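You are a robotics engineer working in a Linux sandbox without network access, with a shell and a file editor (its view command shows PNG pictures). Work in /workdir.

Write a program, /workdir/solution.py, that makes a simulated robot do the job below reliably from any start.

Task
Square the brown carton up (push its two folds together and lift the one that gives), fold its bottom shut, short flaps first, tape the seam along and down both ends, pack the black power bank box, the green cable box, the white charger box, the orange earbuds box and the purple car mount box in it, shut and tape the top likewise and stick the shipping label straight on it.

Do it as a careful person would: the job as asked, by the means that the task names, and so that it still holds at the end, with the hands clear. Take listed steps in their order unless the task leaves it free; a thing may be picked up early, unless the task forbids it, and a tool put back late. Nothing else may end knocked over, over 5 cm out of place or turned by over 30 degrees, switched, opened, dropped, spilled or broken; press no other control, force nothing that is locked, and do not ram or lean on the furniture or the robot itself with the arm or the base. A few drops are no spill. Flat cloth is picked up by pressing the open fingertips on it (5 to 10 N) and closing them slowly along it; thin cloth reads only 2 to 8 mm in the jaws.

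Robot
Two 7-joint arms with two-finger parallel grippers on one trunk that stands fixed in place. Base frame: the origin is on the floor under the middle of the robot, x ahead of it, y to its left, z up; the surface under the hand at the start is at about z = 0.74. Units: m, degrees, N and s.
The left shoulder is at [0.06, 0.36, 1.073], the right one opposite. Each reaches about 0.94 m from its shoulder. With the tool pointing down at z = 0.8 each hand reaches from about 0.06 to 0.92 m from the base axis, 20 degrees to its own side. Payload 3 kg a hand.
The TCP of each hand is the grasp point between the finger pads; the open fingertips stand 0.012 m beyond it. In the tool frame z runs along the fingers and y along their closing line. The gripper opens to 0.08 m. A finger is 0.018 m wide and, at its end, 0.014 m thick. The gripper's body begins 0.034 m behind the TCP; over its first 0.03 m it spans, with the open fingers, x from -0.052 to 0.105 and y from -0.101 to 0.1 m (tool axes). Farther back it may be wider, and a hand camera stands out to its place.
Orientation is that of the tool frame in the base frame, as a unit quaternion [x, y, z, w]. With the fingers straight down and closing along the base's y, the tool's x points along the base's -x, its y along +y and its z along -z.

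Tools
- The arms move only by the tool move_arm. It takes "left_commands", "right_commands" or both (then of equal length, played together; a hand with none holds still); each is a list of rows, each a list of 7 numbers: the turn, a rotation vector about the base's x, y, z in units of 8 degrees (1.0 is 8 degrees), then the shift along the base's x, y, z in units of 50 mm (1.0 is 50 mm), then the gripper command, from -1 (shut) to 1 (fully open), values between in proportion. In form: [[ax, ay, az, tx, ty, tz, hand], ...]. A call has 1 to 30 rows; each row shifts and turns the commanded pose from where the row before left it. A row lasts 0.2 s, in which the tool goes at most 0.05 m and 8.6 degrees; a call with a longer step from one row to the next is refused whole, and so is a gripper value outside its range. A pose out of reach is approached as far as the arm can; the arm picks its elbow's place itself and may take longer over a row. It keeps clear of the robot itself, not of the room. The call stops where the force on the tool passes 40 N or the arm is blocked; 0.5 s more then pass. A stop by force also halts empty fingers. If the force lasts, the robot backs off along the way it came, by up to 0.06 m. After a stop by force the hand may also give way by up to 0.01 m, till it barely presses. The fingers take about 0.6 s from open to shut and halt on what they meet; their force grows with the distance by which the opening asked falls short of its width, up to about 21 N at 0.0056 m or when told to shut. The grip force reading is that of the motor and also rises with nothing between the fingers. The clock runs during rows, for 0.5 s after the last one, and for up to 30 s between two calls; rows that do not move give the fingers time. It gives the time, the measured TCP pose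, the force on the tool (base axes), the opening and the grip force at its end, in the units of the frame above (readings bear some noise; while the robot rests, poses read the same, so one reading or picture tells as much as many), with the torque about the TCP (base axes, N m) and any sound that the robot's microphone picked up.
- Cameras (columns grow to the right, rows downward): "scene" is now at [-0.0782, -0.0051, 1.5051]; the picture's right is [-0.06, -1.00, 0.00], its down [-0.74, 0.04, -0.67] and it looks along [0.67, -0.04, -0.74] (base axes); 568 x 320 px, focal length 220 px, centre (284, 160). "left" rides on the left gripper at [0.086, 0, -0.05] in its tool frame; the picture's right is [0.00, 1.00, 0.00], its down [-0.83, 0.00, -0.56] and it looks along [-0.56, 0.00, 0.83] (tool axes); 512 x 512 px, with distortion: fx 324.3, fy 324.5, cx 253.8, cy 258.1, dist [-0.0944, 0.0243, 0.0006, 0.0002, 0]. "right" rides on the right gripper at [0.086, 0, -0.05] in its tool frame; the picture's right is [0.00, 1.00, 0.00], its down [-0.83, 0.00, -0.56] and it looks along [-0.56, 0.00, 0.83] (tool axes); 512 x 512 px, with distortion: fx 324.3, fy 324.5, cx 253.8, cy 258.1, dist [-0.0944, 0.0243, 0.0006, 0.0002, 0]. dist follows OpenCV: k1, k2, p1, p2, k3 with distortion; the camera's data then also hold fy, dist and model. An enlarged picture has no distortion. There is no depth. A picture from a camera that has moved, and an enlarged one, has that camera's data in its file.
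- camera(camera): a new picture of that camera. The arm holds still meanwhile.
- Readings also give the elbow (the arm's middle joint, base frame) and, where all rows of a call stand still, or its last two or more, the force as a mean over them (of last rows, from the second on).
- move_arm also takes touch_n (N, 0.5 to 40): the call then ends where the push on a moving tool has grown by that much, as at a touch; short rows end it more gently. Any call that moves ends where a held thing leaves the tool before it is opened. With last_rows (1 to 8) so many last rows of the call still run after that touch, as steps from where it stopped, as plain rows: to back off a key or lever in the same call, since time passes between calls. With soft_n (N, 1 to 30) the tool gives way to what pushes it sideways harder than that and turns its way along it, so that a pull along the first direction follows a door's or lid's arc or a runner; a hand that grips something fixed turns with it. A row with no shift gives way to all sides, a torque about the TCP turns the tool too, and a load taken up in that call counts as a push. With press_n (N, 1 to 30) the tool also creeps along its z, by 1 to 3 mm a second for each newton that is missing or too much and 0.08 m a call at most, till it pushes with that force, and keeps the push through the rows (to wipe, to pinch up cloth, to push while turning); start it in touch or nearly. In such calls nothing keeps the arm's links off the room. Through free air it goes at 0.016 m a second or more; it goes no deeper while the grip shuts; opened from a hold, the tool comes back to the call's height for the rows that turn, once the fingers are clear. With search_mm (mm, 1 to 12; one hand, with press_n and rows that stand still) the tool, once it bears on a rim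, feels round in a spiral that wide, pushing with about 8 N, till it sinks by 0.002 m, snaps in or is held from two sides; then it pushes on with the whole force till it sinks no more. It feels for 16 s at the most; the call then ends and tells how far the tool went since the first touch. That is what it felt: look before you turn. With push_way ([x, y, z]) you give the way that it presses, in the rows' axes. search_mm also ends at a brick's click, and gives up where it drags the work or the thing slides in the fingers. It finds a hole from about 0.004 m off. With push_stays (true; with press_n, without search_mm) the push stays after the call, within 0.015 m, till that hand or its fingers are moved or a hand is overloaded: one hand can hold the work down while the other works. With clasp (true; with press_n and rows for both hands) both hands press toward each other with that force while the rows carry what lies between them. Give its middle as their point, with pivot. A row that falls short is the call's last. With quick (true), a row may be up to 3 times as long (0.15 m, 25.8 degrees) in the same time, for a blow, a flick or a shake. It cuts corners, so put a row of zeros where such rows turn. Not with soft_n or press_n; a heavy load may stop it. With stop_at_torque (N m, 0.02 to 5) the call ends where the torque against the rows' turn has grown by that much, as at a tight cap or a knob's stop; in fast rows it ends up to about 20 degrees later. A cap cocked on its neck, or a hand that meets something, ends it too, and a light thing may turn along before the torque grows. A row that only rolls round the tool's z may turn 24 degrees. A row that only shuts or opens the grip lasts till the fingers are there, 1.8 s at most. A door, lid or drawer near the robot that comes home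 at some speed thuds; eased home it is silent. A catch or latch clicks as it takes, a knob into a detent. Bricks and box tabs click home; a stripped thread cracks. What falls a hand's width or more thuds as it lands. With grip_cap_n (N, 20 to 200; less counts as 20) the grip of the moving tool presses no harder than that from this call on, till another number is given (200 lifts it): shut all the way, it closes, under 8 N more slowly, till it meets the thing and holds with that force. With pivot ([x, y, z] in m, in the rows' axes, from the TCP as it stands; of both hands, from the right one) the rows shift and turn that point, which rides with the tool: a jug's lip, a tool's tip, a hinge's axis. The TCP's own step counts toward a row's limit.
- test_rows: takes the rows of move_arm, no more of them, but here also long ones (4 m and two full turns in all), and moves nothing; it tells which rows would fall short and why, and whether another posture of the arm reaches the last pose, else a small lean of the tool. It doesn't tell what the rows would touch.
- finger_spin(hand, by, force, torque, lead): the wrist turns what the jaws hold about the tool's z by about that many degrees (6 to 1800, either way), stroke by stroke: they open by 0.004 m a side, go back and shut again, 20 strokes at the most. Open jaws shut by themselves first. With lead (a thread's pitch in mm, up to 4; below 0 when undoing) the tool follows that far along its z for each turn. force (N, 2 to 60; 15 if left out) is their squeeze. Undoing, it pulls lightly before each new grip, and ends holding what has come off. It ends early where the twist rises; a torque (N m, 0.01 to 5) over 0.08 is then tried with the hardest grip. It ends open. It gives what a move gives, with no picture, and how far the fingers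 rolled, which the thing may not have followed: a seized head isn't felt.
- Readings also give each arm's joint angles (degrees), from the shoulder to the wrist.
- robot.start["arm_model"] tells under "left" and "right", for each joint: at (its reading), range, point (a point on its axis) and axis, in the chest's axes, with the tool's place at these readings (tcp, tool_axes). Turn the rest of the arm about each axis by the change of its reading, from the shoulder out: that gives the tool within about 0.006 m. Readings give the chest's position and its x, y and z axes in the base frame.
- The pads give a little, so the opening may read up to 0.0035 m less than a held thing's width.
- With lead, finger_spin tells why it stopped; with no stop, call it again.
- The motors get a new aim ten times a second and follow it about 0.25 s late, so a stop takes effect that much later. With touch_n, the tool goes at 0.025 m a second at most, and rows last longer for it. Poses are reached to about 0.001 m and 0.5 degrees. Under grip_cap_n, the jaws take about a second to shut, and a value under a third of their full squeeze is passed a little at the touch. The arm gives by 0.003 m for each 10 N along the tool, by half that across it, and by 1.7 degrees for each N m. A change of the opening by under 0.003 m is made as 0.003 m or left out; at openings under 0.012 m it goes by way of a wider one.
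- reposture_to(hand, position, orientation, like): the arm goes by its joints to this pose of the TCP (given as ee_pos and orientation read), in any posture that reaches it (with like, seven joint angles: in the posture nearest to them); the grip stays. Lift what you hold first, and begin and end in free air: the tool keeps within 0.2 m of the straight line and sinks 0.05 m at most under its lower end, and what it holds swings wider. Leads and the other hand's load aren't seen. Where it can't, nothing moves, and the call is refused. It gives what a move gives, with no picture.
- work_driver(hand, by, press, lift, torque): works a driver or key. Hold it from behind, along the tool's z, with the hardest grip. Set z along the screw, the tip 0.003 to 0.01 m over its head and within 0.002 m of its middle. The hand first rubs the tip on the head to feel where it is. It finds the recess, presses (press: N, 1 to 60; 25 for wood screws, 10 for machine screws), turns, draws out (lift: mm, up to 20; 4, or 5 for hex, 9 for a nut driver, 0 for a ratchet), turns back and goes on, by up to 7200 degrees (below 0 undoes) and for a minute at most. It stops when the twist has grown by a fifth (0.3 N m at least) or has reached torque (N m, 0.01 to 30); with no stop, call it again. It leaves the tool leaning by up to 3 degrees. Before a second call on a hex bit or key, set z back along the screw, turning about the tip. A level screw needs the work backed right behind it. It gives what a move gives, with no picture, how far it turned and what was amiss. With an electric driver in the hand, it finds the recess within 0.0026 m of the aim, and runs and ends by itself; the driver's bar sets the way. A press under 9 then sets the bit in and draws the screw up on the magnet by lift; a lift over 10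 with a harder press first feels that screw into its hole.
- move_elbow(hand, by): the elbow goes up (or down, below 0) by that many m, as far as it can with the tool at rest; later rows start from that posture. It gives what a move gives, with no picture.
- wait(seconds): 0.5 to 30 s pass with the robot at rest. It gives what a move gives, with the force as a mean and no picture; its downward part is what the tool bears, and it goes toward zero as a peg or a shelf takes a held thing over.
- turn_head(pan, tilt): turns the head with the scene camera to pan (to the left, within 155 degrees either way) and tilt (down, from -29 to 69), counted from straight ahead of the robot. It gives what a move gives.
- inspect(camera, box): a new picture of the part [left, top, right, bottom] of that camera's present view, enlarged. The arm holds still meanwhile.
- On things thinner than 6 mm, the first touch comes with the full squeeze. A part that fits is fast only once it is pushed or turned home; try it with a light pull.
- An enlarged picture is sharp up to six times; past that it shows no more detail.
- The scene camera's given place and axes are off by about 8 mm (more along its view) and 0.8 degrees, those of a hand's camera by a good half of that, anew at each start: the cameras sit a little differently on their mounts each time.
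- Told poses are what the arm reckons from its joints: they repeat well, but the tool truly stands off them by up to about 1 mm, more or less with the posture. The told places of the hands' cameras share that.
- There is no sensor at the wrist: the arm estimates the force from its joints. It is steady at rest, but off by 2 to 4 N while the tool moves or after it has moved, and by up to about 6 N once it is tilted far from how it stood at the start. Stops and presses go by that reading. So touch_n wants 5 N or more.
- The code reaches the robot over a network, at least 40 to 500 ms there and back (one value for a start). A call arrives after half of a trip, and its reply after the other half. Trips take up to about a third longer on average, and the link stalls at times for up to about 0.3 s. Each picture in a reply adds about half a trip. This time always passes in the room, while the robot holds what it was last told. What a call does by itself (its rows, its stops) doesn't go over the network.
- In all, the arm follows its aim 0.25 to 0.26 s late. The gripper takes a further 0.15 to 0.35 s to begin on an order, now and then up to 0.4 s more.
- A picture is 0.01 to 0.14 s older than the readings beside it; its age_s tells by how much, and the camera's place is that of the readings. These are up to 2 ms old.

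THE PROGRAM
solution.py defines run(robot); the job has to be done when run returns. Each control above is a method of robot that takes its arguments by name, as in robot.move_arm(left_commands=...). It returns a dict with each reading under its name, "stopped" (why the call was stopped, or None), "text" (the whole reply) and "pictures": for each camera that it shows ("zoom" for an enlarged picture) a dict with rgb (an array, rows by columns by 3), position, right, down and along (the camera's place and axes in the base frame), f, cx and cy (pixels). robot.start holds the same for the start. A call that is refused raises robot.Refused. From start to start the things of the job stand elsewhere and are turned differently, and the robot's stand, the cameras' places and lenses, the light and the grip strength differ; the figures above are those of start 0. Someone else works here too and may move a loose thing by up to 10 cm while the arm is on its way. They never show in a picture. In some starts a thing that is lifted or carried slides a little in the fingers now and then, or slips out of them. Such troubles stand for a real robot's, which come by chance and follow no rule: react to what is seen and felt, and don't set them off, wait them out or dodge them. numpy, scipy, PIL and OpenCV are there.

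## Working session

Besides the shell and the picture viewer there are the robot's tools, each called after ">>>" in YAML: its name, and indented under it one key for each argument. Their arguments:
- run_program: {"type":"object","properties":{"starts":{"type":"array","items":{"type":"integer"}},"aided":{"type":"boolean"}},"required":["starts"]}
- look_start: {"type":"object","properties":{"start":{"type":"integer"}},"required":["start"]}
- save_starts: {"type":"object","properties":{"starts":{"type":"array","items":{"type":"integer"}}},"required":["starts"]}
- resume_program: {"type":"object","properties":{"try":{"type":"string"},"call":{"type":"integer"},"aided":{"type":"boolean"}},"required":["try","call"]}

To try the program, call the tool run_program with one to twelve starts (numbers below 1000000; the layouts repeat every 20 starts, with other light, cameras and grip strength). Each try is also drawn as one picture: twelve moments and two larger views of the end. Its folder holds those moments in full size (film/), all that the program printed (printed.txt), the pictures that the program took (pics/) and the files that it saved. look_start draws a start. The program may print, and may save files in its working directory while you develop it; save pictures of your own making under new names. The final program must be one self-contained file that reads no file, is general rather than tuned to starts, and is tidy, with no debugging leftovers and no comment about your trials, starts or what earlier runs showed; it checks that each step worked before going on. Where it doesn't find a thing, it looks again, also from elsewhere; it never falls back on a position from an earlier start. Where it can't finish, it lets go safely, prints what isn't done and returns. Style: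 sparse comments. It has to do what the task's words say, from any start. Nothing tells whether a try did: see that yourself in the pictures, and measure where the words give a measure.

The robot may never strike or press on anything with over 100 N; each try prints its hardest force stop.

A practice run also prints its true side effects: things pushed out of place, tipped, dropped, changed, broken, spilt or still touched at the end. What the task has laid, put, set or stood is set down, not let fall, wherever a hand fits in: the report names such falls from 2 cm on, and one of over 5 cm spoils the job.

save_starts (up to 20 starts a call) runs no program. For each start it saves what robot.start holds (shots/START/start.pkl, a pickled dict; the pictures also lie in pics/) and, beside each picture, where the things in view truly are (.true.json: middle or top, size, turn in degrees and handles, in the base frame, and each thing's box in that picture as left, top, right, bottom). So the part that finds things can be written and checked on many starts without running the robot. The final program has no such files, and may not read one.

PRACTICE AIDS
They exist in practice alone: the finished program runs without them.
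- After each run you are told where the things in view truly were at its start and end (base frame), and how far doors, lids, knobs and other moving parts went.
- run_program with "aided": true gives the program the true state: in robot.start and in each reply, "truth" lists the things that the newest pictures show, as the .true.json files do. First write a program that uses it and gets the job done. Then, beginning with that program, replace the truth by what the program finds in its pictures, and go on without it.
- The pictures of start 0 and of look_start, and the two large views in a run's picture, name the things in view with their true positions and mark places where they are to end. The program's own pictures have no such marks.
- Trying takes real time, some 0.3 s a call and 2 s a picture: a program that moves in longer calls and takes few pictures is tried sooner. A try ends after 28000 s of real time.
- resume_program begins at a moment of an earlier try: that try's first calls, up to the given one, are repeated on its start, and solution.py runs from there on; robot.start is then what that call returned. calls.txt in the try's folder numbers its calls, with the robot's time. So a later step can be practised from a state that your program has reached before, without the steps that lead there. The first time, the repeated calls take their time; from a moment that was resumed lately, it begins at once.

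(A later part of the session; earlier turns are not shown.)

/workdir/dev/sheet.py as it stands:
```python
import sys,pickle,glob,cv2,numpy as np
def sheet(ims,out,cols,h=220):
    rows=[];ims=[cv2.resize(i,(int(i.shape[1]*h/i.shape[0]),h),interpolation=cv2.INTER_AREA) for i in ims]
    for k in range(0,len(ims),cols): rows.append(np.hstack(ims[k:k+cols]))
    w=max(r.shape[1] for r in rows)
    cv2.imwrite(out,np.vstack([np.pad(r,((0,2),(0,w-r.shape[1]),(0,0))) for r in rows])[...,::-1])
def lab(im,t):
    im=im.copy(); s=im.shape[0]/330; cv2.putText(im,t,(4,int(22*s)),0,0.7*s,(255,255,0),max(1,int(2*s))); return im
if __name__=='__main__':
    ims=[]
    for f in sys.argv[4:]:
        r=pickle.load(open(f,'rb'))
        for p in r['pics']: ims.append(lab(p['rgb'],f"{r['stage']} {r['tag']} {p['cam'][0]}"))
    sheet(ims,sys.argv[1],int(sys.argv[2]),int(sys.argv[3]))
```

View /workdir/tmp/fin99.png

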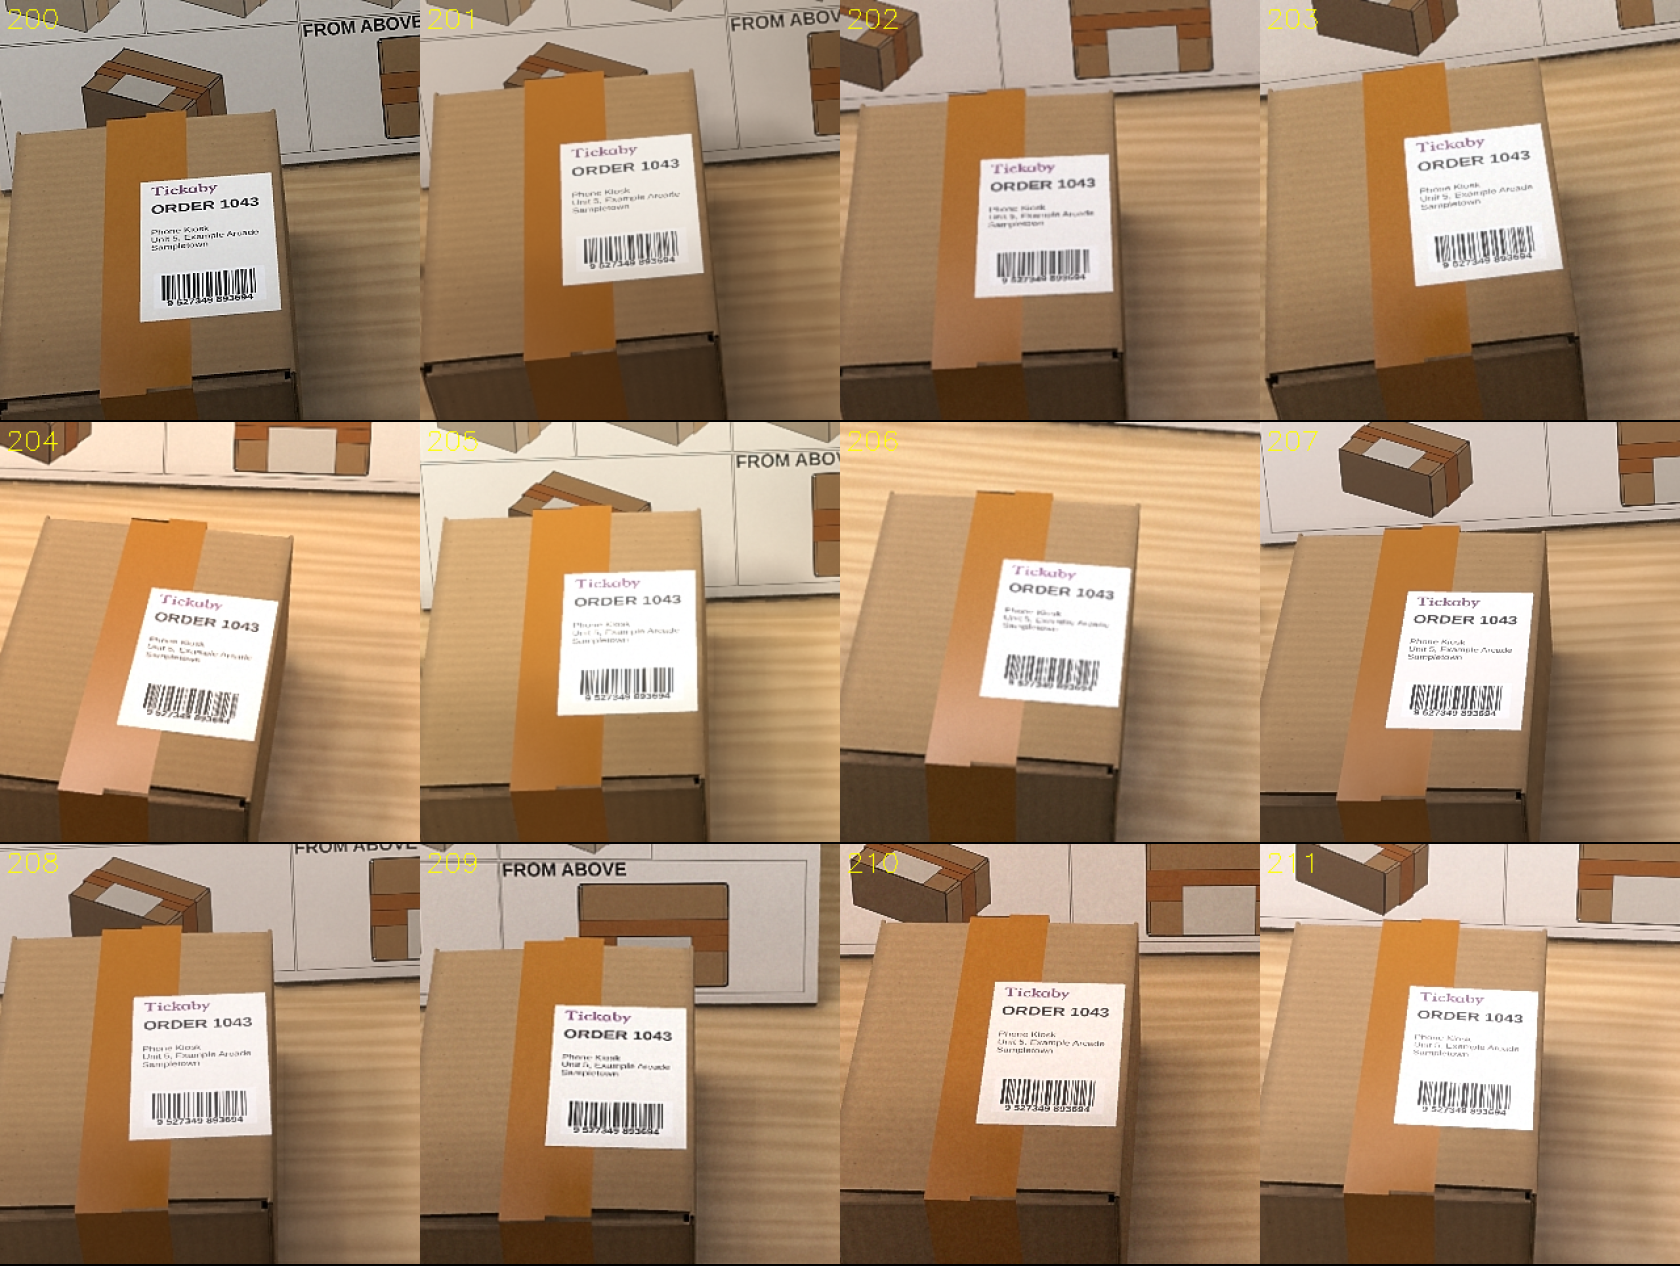

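View /workdir/tmp/pk99.png

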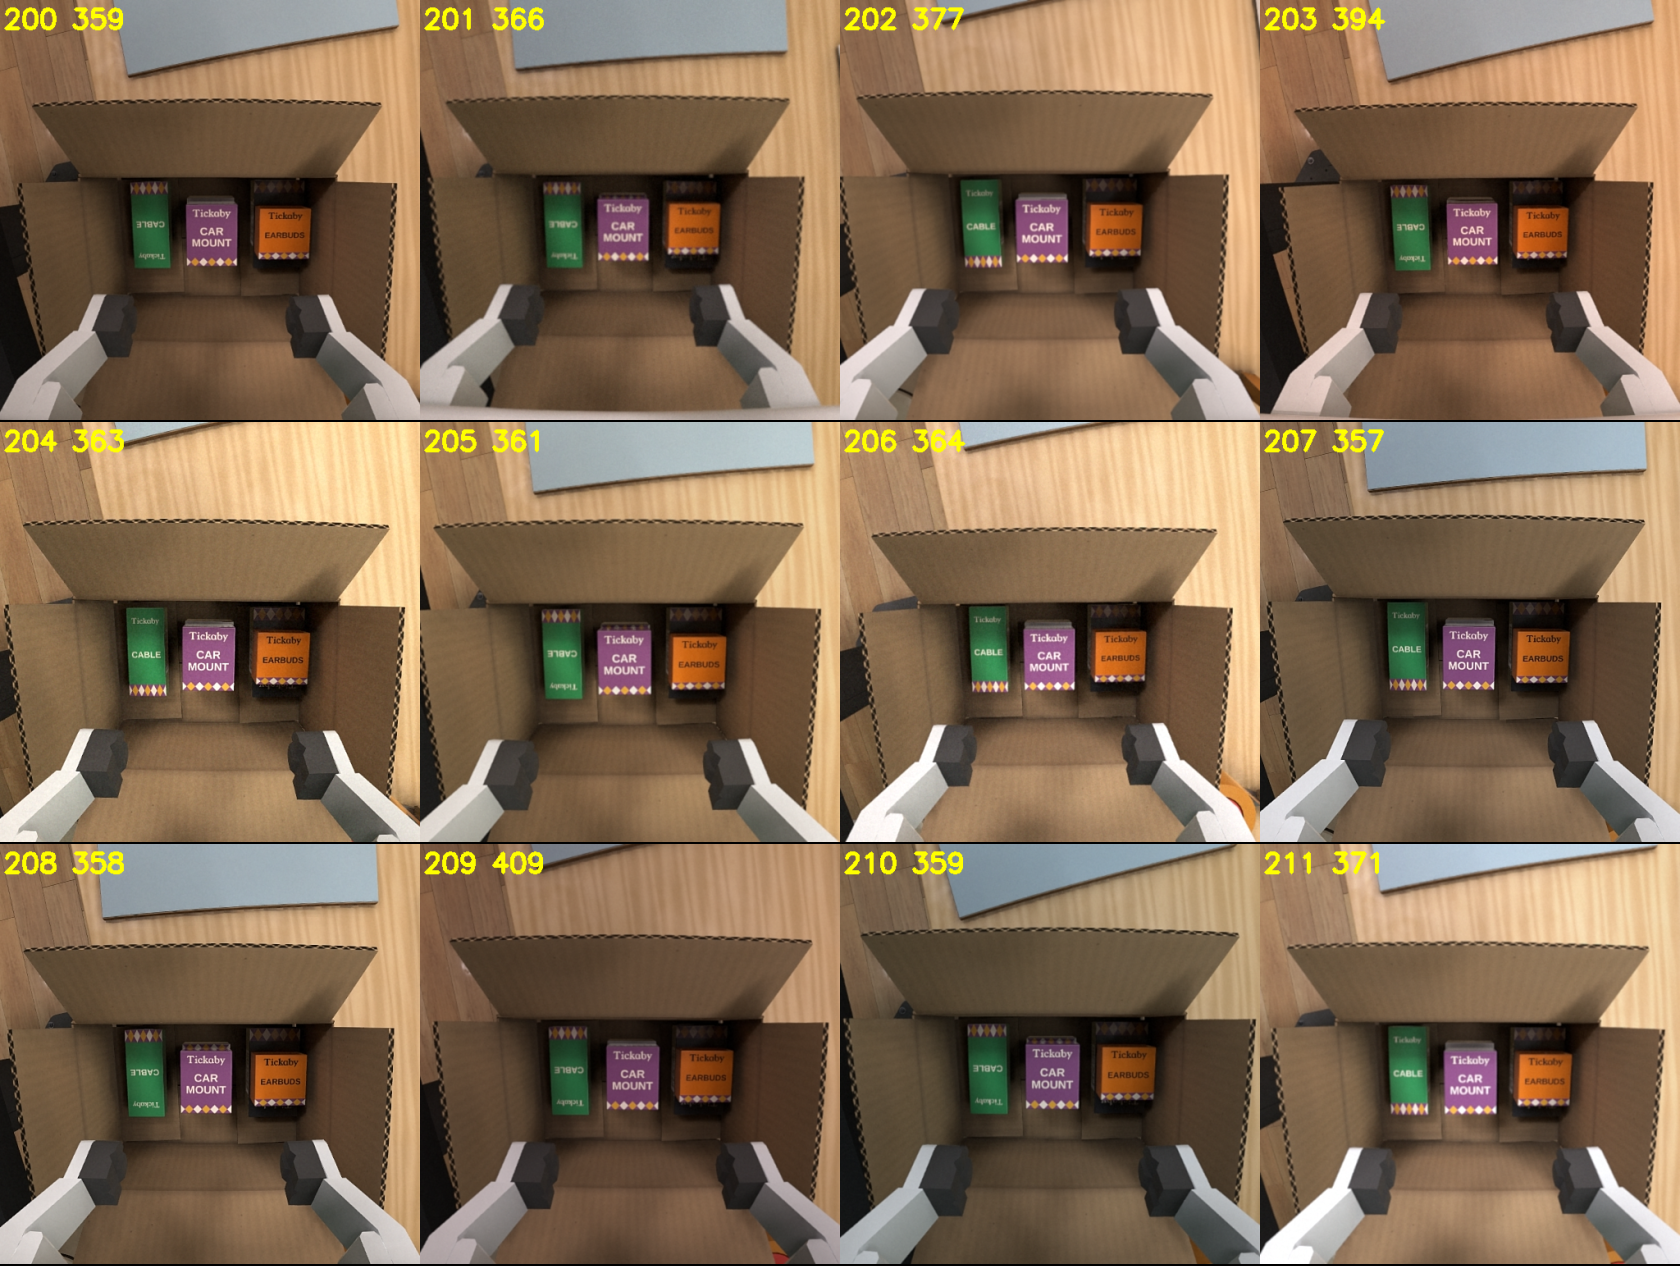

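View /workdir/tmp/rp99a.png

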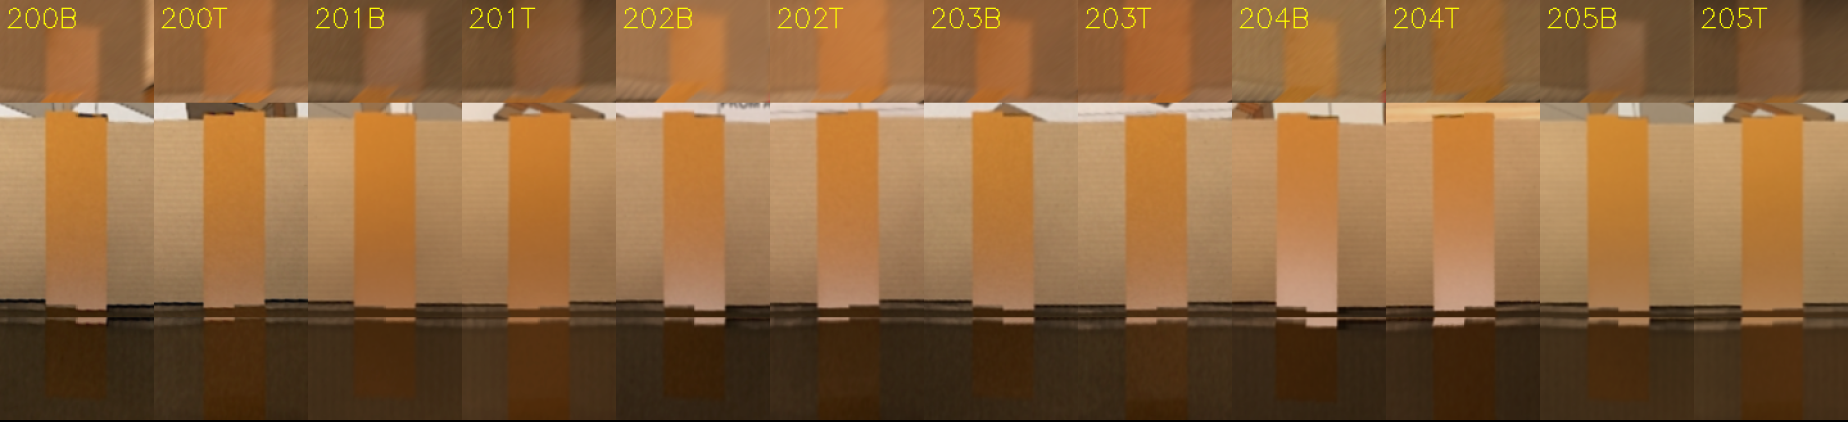

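View /workdir/tmp/rp99b.png

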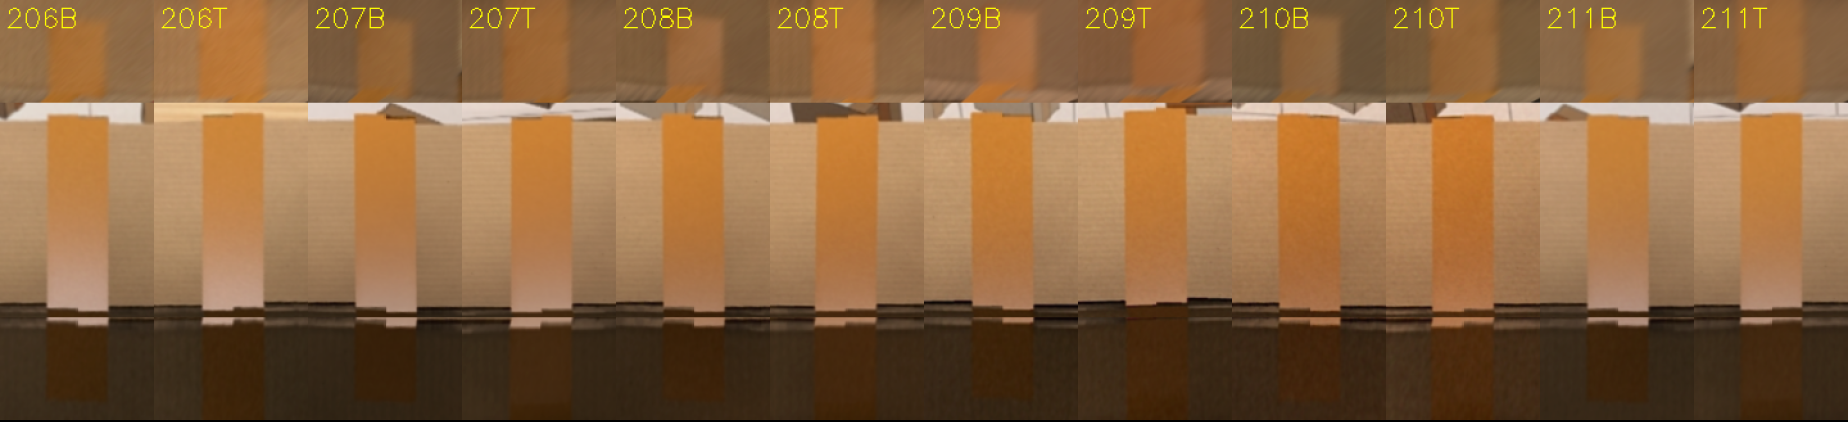

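```bash
cd /workdir/runs && ls 099_start209 | head; head -5 099_start209/calls.txt; for s in 203 209; do echo == $s; grep -n -i -E "left the tool|thud|stopped|snap|sound" 099_start$s/calls.txt | cut -c1-220 | head -30; done; cat ../tmp/ps.py
```

```text
calls.txt
film
film.png
pics
printed.txt
solution.py
1 4.1 s move_arm
2 4.2 s camera
3 4.5 s camera
4 4.9 s inspect
5 5.2 s inspect
== 203
== 209
import sys,glob,os; sys.path.insert(0,'/workdir/dev')
from sheet import sheet,lab
import numpy as np
from PIL import Image
ims=[]
for a in sys.argv[4:]:
    run,lo,hi,*c=a.split(':'); c=c[0] if c else 'lrzs'
    for f in sorted(glob.glob(f'/workdir/runs/{run}/pics/*.png'),key=lambda f:int(os.path.basename(f).split('_')[0])):
        n,k=os.path.basename(f)[:-4].split('_')
        if int(lo)<=int(n)<=int(hi) and k[0] in c: ims.append(lab(np.array(Image.open(f).convert('RGB')),f'{run[-3:]} {n}'))
print(len(ims)); sheet(ims,sys.argv[1],int(sys.argv[2]),int(sys.argv[3]))
```

```bash
cd /workdir/runs && for s in 203 209; do echo == $s; grep -n -v -E "move_arm$|camera$|inspect$|turn_head$|test_rows$" 099_start$s/calls.txt | cut -c1-120 | head -70 | tr '\n' ';'; echo; ls 099_start$s/pics | grep png | sed 's/_\(.\).*//' | sort -n | uniq | tr '\n' ' '; echo; done
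```

```text
== 203
164:164 327.8 s reposture_to;298:298 561.9 s reposture_to;398:398 723.4 s reposture_to;487:487 879.9 s reposture_to;490:490 888.9 s reposture_to;500:500 907.7 s reposture_to;547:547 981.5 s reposture_to;
000 002 003 004 005 006 009 010 012 013 016 017 019 020 023 024 027 028 029 035 036 038 059 060 061 071 072 073 086 087 088 099 100 101 109 110 111 115 116 119 120 125 126 129 130 140 141 156 157 158 163 164 188 189 191 196 197 198 201 220 221 222 230 231 232 235 236 239 240 246 247 259 260 264 265 268 269 274 275 288 289 292 293 296 297 301 302 303 305 306 309 310 315 316 323 324 327 328 331 332 339 340 352 353 356 357 361 362 368 369 372 373 374 376 377 380 381 387 388 394 395 405 406 407 408 409 410 416 417 418 428 429 430 437 438 439 443 444 447 448 455 456 457 458 459 460 463 464 467 468 472 473 475 476 486 487 501 502 503 508 509 531 532 538 539 540 542 545 546 550 551 552 559 560 593 594 
== 209
92:92 204.0 s reposture_to;167:167 345.6 s reposture_to;289:289 567.5 s reposture_to;330:330 632.9 s reposture_to;411:411 773.2 s reposture_to;430:430 807.6 s reposture_to;454:454 859.9 s reposture_to;476:476 925.4 s reposture_to;555:555 1067.0 s reposture_to;558:558 1076.5 s reposture_to;568:568 1095.3 s reposture_to;
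000 002 003 004 005 007 010 011 013 014 017 018 020 021 024 025 028 029 030 037 038 039 058 059 060 070 071 072 085 086 087 098 099 100 108 109 110 115 116 120 121 126 127 133 134 137 138 147 148 166 167 168 173 174 199 200 201 203 204 207 208 217 218 219 223 224 225 228 246 247 248 256 257 258 261 262 266 267 272 273 286 287 290 291 294 295 301 302 314 315 319 320 323 324 330 331 338 339 342 343 346 347 353 354 358 359 360 362 363 366 367 373 374 387 388 391 392 395 396 401 402 409 410 419 420 421 422 423 424 431 432 433 442 443 444 452 453 454 458 459 462 463 467 468 470 471 478 479 480 481 482 483 486 487 502 503 504 506 507 510 511 525 526 528 529 532 533 538 539 545 546 548 549 557 558 572 573 574 580 581 603 604 610 611 612 614 617 618 621 622 630 631 662 663 
```

```bash
cd /workdir && wc -l dev/p3_job.py && sed -n 1,420p dev/p3_job.py
```

```text
779 dev/p3_job.py
from p2_vision import *

SKEW = -10  # the carton's turn while it is folded, packed and taped at its far end
PITCH = 27  # the lean of the hand that packs
# for each box: the hand's roll when it lets go, the height of what it is laid on, and how far under its top it is held
STOWAGE = dict(black=(22, 0.006, 0.003), green=(-18, 0.008, 0), white=(0, -0.003, 0.003), orange=(22, 0.028, 0.003), purple=(0, 0.03, 0.003))


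def persist(step, recover, tries=3):
    for trial in range(tries):
        try:
            if trial:
                recover()
            return step()
        except Stuck as why:
            if trial == tries - 1:
                raise
            print(f'Trying again: {why}')


class Job(Eyes):
    def __init__(self, robot):
        super().__init__(robot)
        self.taken, self.mark = {}, np.zeros(6)

    def local(self, T, d):
        return shifted(T, self.K[:3, :3] @ d)

    def squeeze(self, across):
        return (self.load('left') - self.load('right')) @ across / 2

    def station(self, z):
        """Where the carton is worked on: clear of the leaflet, and with its far end in reach."""
        return flat(min(self.edge + 0.12, 0.58) - 0.015 * (z < TABLE + 0.12), self.lane, z, SKEW)

    def step_back(self, *expected):
        self.withdraw(*HANDS)
        self.see_carton(*expected)

    def seize(self, h, thing, hold, opening, over):
        """Hovers over a thing, makes sure of its place and shuts the hand on it."""
        tried = pose()
        for trial in range(6):
            place, aimed, wrong, rough = thing.place, hold(thing.place), False, thing.width()[1] > 0.01
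            self.go(**{h: shifted(aimed, 0.078 * Z)}, over=over, grip={h: opening})
            found = self.find(thing, h)
            grasp = min(hold(found), found @ inv(place) @ aimed, key=lambda T: apart(T, aimed)[1])
            if close(grasp, aimed, 0.03, 15) and close(self.cmd[h], aimed, 0.1, 15):
                self.one(h, shifted(grasp, 0.05 * Z), speed=0.1, rest=1)
                if self.feel(h, grasp, 9 + 2 * trial) > (0.012 if rough else 0.007):
                    opening = max(opening - 0.01, sum(thing.width()) + 0.007)
                elif rough or close(grasp, tried, 0.004, 3) or self.is_still_there(thing, h):
                    self.move(grip={h: 0}, rest=4, grip_cap_n=200)
                    if self.holds(h, *thing.width()):
                        return grasp
                    wrong = self.gap(h) > 0.01
                    self.grip(**{h: opening}, rest=2)
                self.one(h, shifted(grasp, 0.078 * Z), speed=0.1)
                tried = grasp
            if wrong:
                break
        raise Stuck(f'the hand does not get round the {thing.name}')

    def put_back(self, h):
        """Sets what a hand holds down where it was taken."""
        spot = self.taken.pop(h)
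        self.feel(h, raised(self.cmd[h], 1.0), 20)
        self.go(**{h: shifted(spot, 0.04 * Z)}, over=1.0)
        self.feel(h, spot, 9)
        self.grip(**{h: self.gap(h) + 0.02}, rest=2)

    def let_go(self):
        for h in list(self.taken):
            with suppress(Stuck):
                self.put_back(h)
        for step in (self.return_gun, partial(self.park, 'right'), partial(self.withdraw, 'left')):
            with suppress(Stuck):
                step()

    # ---- squaring up

    def centre_blank(self):
        def press(s, C, z):
            return C @ pose([0, -0.075 + s * 0.12, z + 0.0235 - 0.0015 * s], aim(-Z, s * Y))

        goal = flat(self.edge + 0.13, self.bound - 0.148, TABLE, 0)
        self.go(*[press(s, self.blank.place, 0.1) for s in SIDES], over=0.95, grip=dict(left=0.04, right=0.04))
        for trial in range(5):
            C = self.see(self.blank, *HANDS, half=0.22)
            if close(C, goal, 0.005 + 0.002 * trial, 2):
                return
            self.pairs(press, (C, 0.1), (C, 0.012), speed=0.15, free=True)
            self.pairs(press, (C, -0.003), speed=0.04, rest=2)
            self.pairs(press, *[(between(C, goal, t), -0.003) for t in (0.25, 0.5, 0.75, 1)], speed=0.06, rest=1)
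            self.pairs(press, (goal, 0.1), free=True)
            self.blank.place = goal
        raise Stuck('the flat carton does not slide to a free place')

    def open_blank(self):
        self.centre_blank()
        C, tight = self.blank.place, -0.001

        def folds(s, opened, rolled, slid=0, out=0, up=0):
            """A finger's side on one of the two folds, while the tube opens and rolls over its right fold."""
            if s > 0:
                p = [0, 0.218 * cosd(rolled), 0.218 * sind(rolled) + 0.004]
                tilt, deep = max(0, opened - rolled - 37), 0.0095
            else:
                p = [0, -0.149 * cosd(opened - rolled), 0.149 * sind(opened - rolled) + 0.003]
                tilt = np.interp(opened, [10, 30], [-6, 0]) + max(0, rolled - 35)
                deep = np.interp(opened, [14, 45], [0.0115, 0.006])
            p = np.add(p, [-0.01, -0.108 + 0.127 * slid + s * (out + tight * (opened < 65)), up])
            return C @ pose(p, turn(X, -s * tilt) @ aim(-Z, s * Y)) @ pose([0.009, 0, -deep])

        self.pairs(folds, (0, 0, 0, 0.01, 0.07), (0, 0, 0, 0.01, 0.012), speed=0.15, free=True)
        self.pairs(folds, (0, 0, 0, 0.01), (0, 0), speed=0.03, rest=2)
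        while (lack := 8.5 - self.squeeze(C[:3, 1])) > 1.2 and tight > -0.006:
            tight -= min(lack / 2700, 0.002)
            self.pairs(folds, (0, 0), speed=0.03, rest=2)
        self.pairs(folds, (8, 8), (14, 11), (22, 13), speed=0.04, rest=2)
        for step in ((30, 15), (38, 17), (45, 19), (53, 22), (60, 24)):
            if self.squeeze(C[:3, 1]) < 4:
                raise Stuck('the fingers slid off the folds')
            self.pairs(folds, step, speed=0.02, rest=2)
        self.pairs(folds, (70, 27), (80, 30), (90, 34), (98, 38, 0.1), (106, 43, 0.2), (114, 48, 0.3), (122, 53, 0.4),
                   (130, 57, 0.5), (134, 60, 0.5), speed=0.065, rest=20)
        self.pairs(folds, (125, 63, 0.6), (115, 67, 0.7), (105, 71, 0.85), (96, 74, 1), (88, 76, 1), speed=0.07, rest=1)
        self.move(shifted(self.cmd['left'], 0.05 * Y), shifted(self.cmd['right'], -0.03 * Y), speed=0.04)
        self.move(shifted(self.cmd['left'], [0, 0.04, 0.02]), shifted(self.cmd['right'], [0, -0.01, 0.14]), free=True)
        return self.see_tube(C @ pose([0, -0.061, END]))

    @staticmethod
    def clasp(s, frame, grasp, out):
        """A hand whose fingertips meet a long wall."""
        x, z, roll, pitch = grasp
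        return frame @ pose([x, s * (SIDE + out), z], turn(Y, roll) @ turn(X, s * pitch) @ aim(-s * Y, Z)) @ TIP

    def tumble(self, begin, end, grasp, reach, lift):
        """Clasps the carton and turns it a quarter round its short axis, top away from the robot."""
        def way(t):
            T = between(begin, end, t)
            T[2, 3] = TABLE + reach[0] * cosd(90 * t) + reach[1] * sind(90 * t) + lift
            return T @ pose(R=turn(Y, 90 * t))

        self.pairs(self.clasp, (begin, grasp, 0.022), speed=0.1, free=True)
        self.pairs(self.clasp, (begin, grasp, 0.004), speed=0.05)
        for out in (-0.005, -0.007, -0.009):
            self.pairs(self.clasp, (begin, grasp, out), speed=0.02, rest=2)
            if self.squeeze(begin[:3, 1]) > 6:
                break
        else:
            raise Stuck('the carton is not between the hands')
        final = end @ pose(R=turn(Y, 90))
        self.pairs(self.clasp, *[(way(t), grasp, out) for t in np.linspace(0, 1, 13)], speed=0.1, rest=1)
        self.pairs(self.clasp, (final, grasp, out), speed=0.03, rest=2)
        self.pairs(self.clasp, (final, grasp, 0.035), speed=0.04, free=True)

    def leave_folds(self):
        for h, s in zip(HANDS, SIDES):
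            self.feel(h, shifted(self.tcp(h), s * 0.02 * Y), 20)
        self.withdraw(*HANDS)

    def square_up(self):
        tube, grasp = persist(self.open_blank, self.leave_folds), (-0.005, 0.045, -90, 0)
        near = [self.clasp(1, tube, grasp, 0.11), self.clasp(-1, tube, grasp, 0.03)]
        self.move(*[[shifted(T, 0.05 * Z), T] for T in near], grip=dict(left=0.06, right=0.06))
        end = self.station(TABLE + 0.127)
        self.tumble(tube, end, grasp, (END, 0.127), 0.015)
        self.K, self.flaps = end @ pose(0.05 * Z), [0, 0, 0, 0]
        self.see_carton()

    # ---- folding

    def fold_shorts(self):
        def hand(s, x, z):
            lean = about(np.array([-s * (x - 0.047), 0, z]), Y, -7 if s > 0 else 2)
            return self.K @ lean @ pose([-s * x, 0, z], aim(-Z, s * Y)) @ TIP

        self.go(*[hand(s, 0.142, 0.103) for s in SIDES], over=self.K[2, 3] + 0.143, grip=dict(left=0, right=0))
        self.pairs(hand, (0.142, 0.06), (0.131, 0.06), speed=0.1)
        for gap in (0.03, 0.055, 0.08):
            self.grip(left=gap, right=gap)
        self.pairs(hand, (0.121, 0.044), (0.116, 0.029), (0.116, 0.009), (0.12, 0.001), (0.127, -0.004), (0.127, -0.018),
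                   speed=0.06, rest=12)
        self.pairs(hand, (0.127, 0.1))
        self.move(*[self.local(self.cmd[h], [s * 0.06, s * 0.17, 0.02]) for h, s in zip(HANDS, SIDES)], free=True)
        self.see_carton(*self.flaps[:2], 64, 64)
        if min(self.flaps[2:]) < 45:
            raise Stuck('a short flap stays up')

    def fold_longs(self):
        """Ends with the left hand holding both long flaps down."""
        def tips(z):
            return self.K @ pose([0, 0.04, z], aim(-Z, Y)) @ TIP

        def right(a, lift=0, r=0.0725):
            off = np.interp(a, [35, 50, 60, 70, 80, 90], [0, 0.002, 0.0036, 0.006, 0.007, 0.003])
            tilt = np.interp(a, [0, 35, 50, 60, 70, 80, 90], [12, 34, 38, 42, 45, 48, 50])
            p = [0.085, r * sind(a) - off * cosd(a) - HINGE, r * cosd(a) + off * sind(a) + lift]
            return self.K @ pose(p, aim([0, sind(tilt), -cosd(tilt)], -Y)) @ TIP

        def left(a, lift=0):
            r = np.interp(a, [50, 90], [0.0725, 0.077])
            return self.K @ pose([-0.07, HINGE - r * sind(a), r * cosd(a) + lift], DOWN) @ TIP

        rest = self.flaps[1] - 1
        self.go(self.local(tips(0.12), 0.13 * Y), self.local(right(rest, 0.05), -0.1 * Y), grip=dict(left=0.08, right=0))
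        if rest < 30:
            # the short flaps have to be held level while the first long one passes over their edges
            self.move(tips(0.1), right(rest, 0.03), free=True)
            self.move([tips(0.04), tips(-0.007)], speed=0.08, rest=2)
            self.move(right=[right(a) for a in np.linspace(rest, 35, 9)], speed=0.04, rest=1)
            self.move([tips(0.01), self.local(tips(0.1), [-0.04, 0.003, 0]), self.local(tips(0.1), [-0.06, 0.12, 0.01])])
        else:
            self.move(right=right(rest, 0.03), free=True)
        self.move(right=[right(a) for a in np.linspace(max(rest, 40), 90, 11)] + [right(90, r=0.066)], speed=0.05, rest=1)
        self.go(self.local(left(self.flaps[0], 0.035), 0.1 * Y), grip=dict(left=0))
        self.move(left(self.flaps[0], 0.035), free=True)
        self.see_carton(self.flaps[0], 90, 90, 90)
        rest = self.flaps[0]
        self.move([left(rest, 0.015)] + [left(a) for a in np.linspace(rest, 84, 13)] + [left(90, 0.002)], speed=0.045, rest=1)
        self.grip(left=0.02, rest=2)
        self.cmd['left'] = self.tcp('left')
        self.bear('left', left(90, 0.001), -Z, 10)
        self.move(right=[self.local(self.cmd['right'], d) for d in ([0, -0.02, 0.03], [0, -0.15, 0.09])], speed=0.15, free=True)
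        self.see_carton(90, 90)
        if min(self.flaps[:2]) < 75:
            raise Stuck('a long flap stays up')

    def shut_longs(self):
        persist(self.fold_longs, partial(self.step_back, 55, 55))

    def shut_bottom(self):
        persist(self.fold_shorts, self.step_back)
        self.shut_longs()

    def shut_top(self):
        persist(self.fold_shorts, self.step_back)
        persist(self.unsplay, self.step_back)
        self.shut_longs()

    # ---- taping

    def rolling(self, x, z, lean, twist=0, frame=None, droop=None):
        """The TCP for a roller at x, z, a handle that leans toward +x, and a gun that has twisted so far in the jaws."""
        R = np.column_stack([-Z, X, -Y]) @ turn(Z, -lean)
        G = (self.K if frame is None else frame) @ pose([x, 0, z], R) @ pose(-ROLLER)
        return G @ about(self.held, Z, -twist) @ self.in_hand(droop)

    def carry(self, goal):
        """Brings the gun to a pose, low over the table."""
        gun = pieces_of([solid for sag in (0, 20) for solid in gun_model(inv(self.in_hand(self.droop + sag)))])
        body = pieces_of([block(pose(), (-0.05, 0.03), (-0.103, 0.103), (-0.11, -0.034)), disc(pose(), 0, 0, 0.035, (-0.28, -0.2))])
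        way = [shifted(T, Z * max(0, TABLE + 0.02 - at(T, gun)[..., 2].min(), TABLE + 0.095 - at(T, body)[..., 2].min()))
               for T in self.swing('right', goal, 0)[1:-1]]
        self.move(right=way, free=True, grip_cap_n=200)

    def on_gun(self, G, roll, droop):
        return G @ pose(self.held, turn(X, roll) @ self.in_hand(droop)[:3, :3])

    def room(self, T, gap=0.055, others=()):
        """How far the right hand at T stays from what stands round it."""
        hand = pieces_of(hand_model(T, gap) + [block(T, (-0.052, 0.11), (-0.02, 0.02), (-0.085, -0.044))])
        carton, feeder = slab(self.K, (2 * SIDE, 2 * END, 0.2)), slab(self.label.place @ pose(0.026 * X), (0.118, 0.12, 0.08))
        leaflet = block(pose([self.edge + 0.42, 0, TABLE], turn(Y, 15)), (0, 0.1), (-0.5, 0.5), (0, 0.28))
        things = [carton, feeder, leaflet, *hand_model(self.tcp('left'), self.gap('left')), *others]
        return min(clearance(hand, things), hand[..., 2].min() - TABLE)

    def roomiest(self, poses, others=()):
        """The first of these poses that the right hand reaches with room to spare, else the one with the most room."""
        ranked = sorted(poses, key=lambda T: -min(self.room(T, 0.078, others), 0.004))
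        handy = (T for T in ranked[:24] if all(self.arms['right'].reaches(P, 12) for P in (raised(T, 0.95), T)))
        return next(handy, ranked[0])

    def hold_gun(self, G):
        """The grasp for taping; where the gun lies badly for that, any that gets round its roll or its handle."""
        usual, roll = self.on_gun(G, -10, -9), Gun.roll(G)
        if not roll and self.room(usual) > -0.005 and self.arms['right'].reaches(usual):
            return usual
        spots = [(u, -0.0165, up) for u in (-0.033, -0.068, -0.085, -0.1, -0.12)[bool(roll):] for up in (0, 0.01)]
        ways = product([(0.036, 0.0095, 0.039)] * (abs(roll) == 90) + spots, (0, 20, -25), (0, -12, 12), (0, 180))
        return self.roomiest([G @ pose([u, v, 0], turn(X, -roll) @ turn(X, lean) @ turn(Y, -droop)) @ pose(up * Z, turn(Z, side) @ DOWN)
                              for (u, v, up), droop, lean, side in ways], fallen_gun_model(G))

    def right_gun(self, G, grasp):
        """Turns a gun that lies badly round in free air, tips it toward its proper side over its place and lets it go."""
        roll, home, clear = Gun.roll(G), self.gun.home, [0.55, -0.38, 1.03]
        ways = product(np.arange(0.005, 0.17, 0.015), (0, 30, -30, 70, -70), (0, 0.03, -0.03, 0.06), (80, -80) if abs(roll) > 90 else (0.45 * roll,))
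        spot = self.roomiest([home @ pose([0, aside, up], turn(Z, swerve) @ turn(X, tip)) @ inv(flat(*G[:3, 3], yaw_of(G)) @ pose(R=turn(X, roll))) @ grasp
                              for up, swerve, aside, tip in ways])
        for T in (raised(grasp, 0.95), pose(clear, grasp[:3, :3]), pose(clear, spot[:3, :3]), raised(spot, 0.98)):
            with suppress(Stuck):
                self.go(right=T, speed=0.15)
        self.feel('right', shifted(self.cmd['right'], (spot - self.cmd['right'])[2, 3] * Z), 12)
        self.gun.place = home
        self.grip(right=0.078, rest=4)
        self.feel('right', self.cmd['right'] @ pose(-0.07 * Z), 20)
        self.park('right')

    def pull_gun_clear(self, G):
        """Drags a gun that leaves the hand no room toward its place, by a press on its roll."""
        top = at(G, [0.036, 0.0095, 0]) + Z * (0.0535 if abs(Gun.roll(G)) == 90 else 0.026)
        press = self.roomiest([pose(top, turn(Z, yaw) @ DOWN) @ TIP for yaw in range(-90, 90, 15)])
        self.go(right=shifted(press, 0.03 * Z), over=0.95, grip=dict(right=0))
        self.feel('right', shifted(press, -0.008 * Z), 9)
        self.feel('right', shifted(self.cmd['right'], 0.09 * unit((self.gun.home - G)[:3, 3] * (X + Y))), 25)
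        self.withdraw('right')
        self.find(self.gun, 'right')

    def lift_gun(self):
        self.held, self.droop = np.array([-0.033, -0.0165, 0.001]), -9
        for _ in range(4):
            if not close(self.gun.place, self.gun.home, 0.06, 181) and self.room(self.hold_gun(self.gun.place)) < -0.01:
                self.pull_gun_clear(self.gun.place)
                continue
            grasp = self.seize('right', self.gun, self.hold_gun, 0.078 if Gun.roll(self.gun.place) else 0.055, 0.95)
            G = self.gun.place
            if close(grasp, self.on_gun(G, -10, -9), 0.001, 1):
                self.move(right=shifted(self.on_gun(G, 0, -9), 0.08 * Z), speed=0.06, rest=1)
                if not close(G, self.gun.home, 0.12, 40):
                    self.go(right=shifted(self.on_gun(self.gun.home, 0, -9), 0.1 * Z), over=1.0)
                return
            self.right_gun(G, grasp)
            self.find(self.gun, 'right')
        raise Stuck('the tape gun cannot be picked up')

    def take_gun(self):
        self.park('right')
        self.lift_gun()
        spot = flat(np.clip(self.gun.home[0, 3], 0.52, 0.6), self.gun.home[1, 3] - 0.02, TABLE, -45)

        def stand(z, droop):
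            return self.rolling(0, 0, -10, frame=spot @ pose(z * Z, turn(X, -22)), droop=droop)

        self.carry(stand(0.06, 0))
        self.see_held_gun()
        for _ in range(3):
            if self.droop < -4:
                break
            # the gun sags in the jaws: stand it on its roller and turn the hand back
            self.move(right=stand(0.032, self.droop), speed=0.1, free=True)
            self.bear('right', stand(0.018, self.droop), -Z, 8)
            pressed = self.cmd['right'] @ inv(stand(0, self.droop))
            self.move(right=pressed @ stand(0, -8), spin=25, rest=2, grip_cap_n=22)
            self.move(right=stand(0.06, -8), speed=0.06, free=True, grip_cap_n=200)
            self.droop = -9
            self.see_held_gun()
        self.carry(self.local(self.rolling(END + 0.026, -0.04, 45), -0.14 * Y))
        self.see_held_gun()
        if self.held[0] < -0.053:
            raise Stuck('the tape gun has slid in the jaws')

    def return_gun(self):
        if not self.holds('right', 0.027, 0.014):
            return self.withdraw('right')
        spot = raised(shifted(self.on_gun(self.gun.home, -5, 0), 0.005 * Z), TABLE + 0.039)
        if at(inv(self.K), self.cmd['right'][:3, 3])[1] > -0.1:
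            self.feel('right', self.local(self.cmd['right'], 0.015 * turn(Y, self.mark[2]) @ Z), 25)
            self.move(right=raised(self.cmd['right'], self.K[2, 3] + 0.22), grip_cap_n=200)
            self.move(right=self.local(self.cmd['right'], [0.1 * (self.mark[0] < 0), -0.15, 0.03]))
        self.carry(shifted(spot, 0.08 * Z))
        self.move(right=shifted(spot, 0.04 * Z), speed=0.1, rest=1)
        self.feel('right', spot, 15)
        self.gun.place = self.gun.home
        self.grip(right=0.05, rest=3)
        self.move(right=shifted(spot, 0.1 * Z), speed=0.1, free=True)

    def stow_gun(self):
        """Sees to it that the gun lies where it was, also after it has slipped from the hand."""
        for _ in range(4):
            with suppress(Stuck):
                self.return_gun()
                if close(self.find(self.gun, 'right'), self.gun.home, 0.02, 12):
                    return self.park('right')
                self.lift_gun()
        print('The tape gun is not back in its place.')
        self.park('right')

    def track(self, *marks, speed=0.035):
        """Leads the roller through marks: x and z on the carton, its normal there, lean, twist and clearance."""
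        way = []
        for mark in marks:
            a, b = self.mark, np.r_[mark, [0] * (6 - len(mark))]
            n = int(max(abs(b - a)[2] / 15, abs(b - a)[3] / 5)) + 1
            for x, z, normal, lean, twist, clear in np.linspace(a, b, n + 1)[1:]:
                way.append(self.rolling(x + (0.01 + clear) * sind(normal), z + (0.01 + clear) * cosd(normal), lean, twist))
            self.mark = b
        self.move(right=way, speed=speed, spin=26, rest=2)
        return self.heard

    def twist(self):
        return max(0, self.gap('right') - self.slack) / 0.00031

    def land(self, *mark):
        """Sets the roller firmly on the flaps; the gun may sit deeper in the jaws than it looks."""
        self.track(mark)
        for _ in range(3):
            if self.load('right')[2] < 5:
                self.held[0] += 0.0015
                self.track(mark)

    def hear_tape(self, heard, part):
        """Tape rips off the roll, except where some lies already."""
        if 'rip' not in heard and part not in self.laid:
            raise Stuck(f'no tape comes off on the {part}')
        self.laid.add(part)

    def tape_far_end(self):
        self.mark = np.array([END, -0.058, 90, 45, 0, 0.016])
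        start = self.rolling(END + 0.026, -0.058, 45)
        self.move(right=[raised(start, self.cmd['right'][2, 3]), start], speed=0.12, free=True, grip_cap_n=22)
        self.slack = self.gap('right')
        for twist in np.arange(2, 9):
            self.track((END, -0.058, 90, 45, twist))
            if self.twist() > 1:
                break
        for _ in range(3):
            twist += 1.5
            if self.track((END, -0.04, 90, 45, twist)).strip().endswith('rip'):
                break
```

```bash
cd /workdir/tmp && python3 ps.py s203.png 6 270 099_start203:290:325:lz 099_start203:437:460:rz; python3 ps.py s209.png 6 270 099_start209:312:347:lz 099_start209:452:487:rz
```

```text
26
31
```

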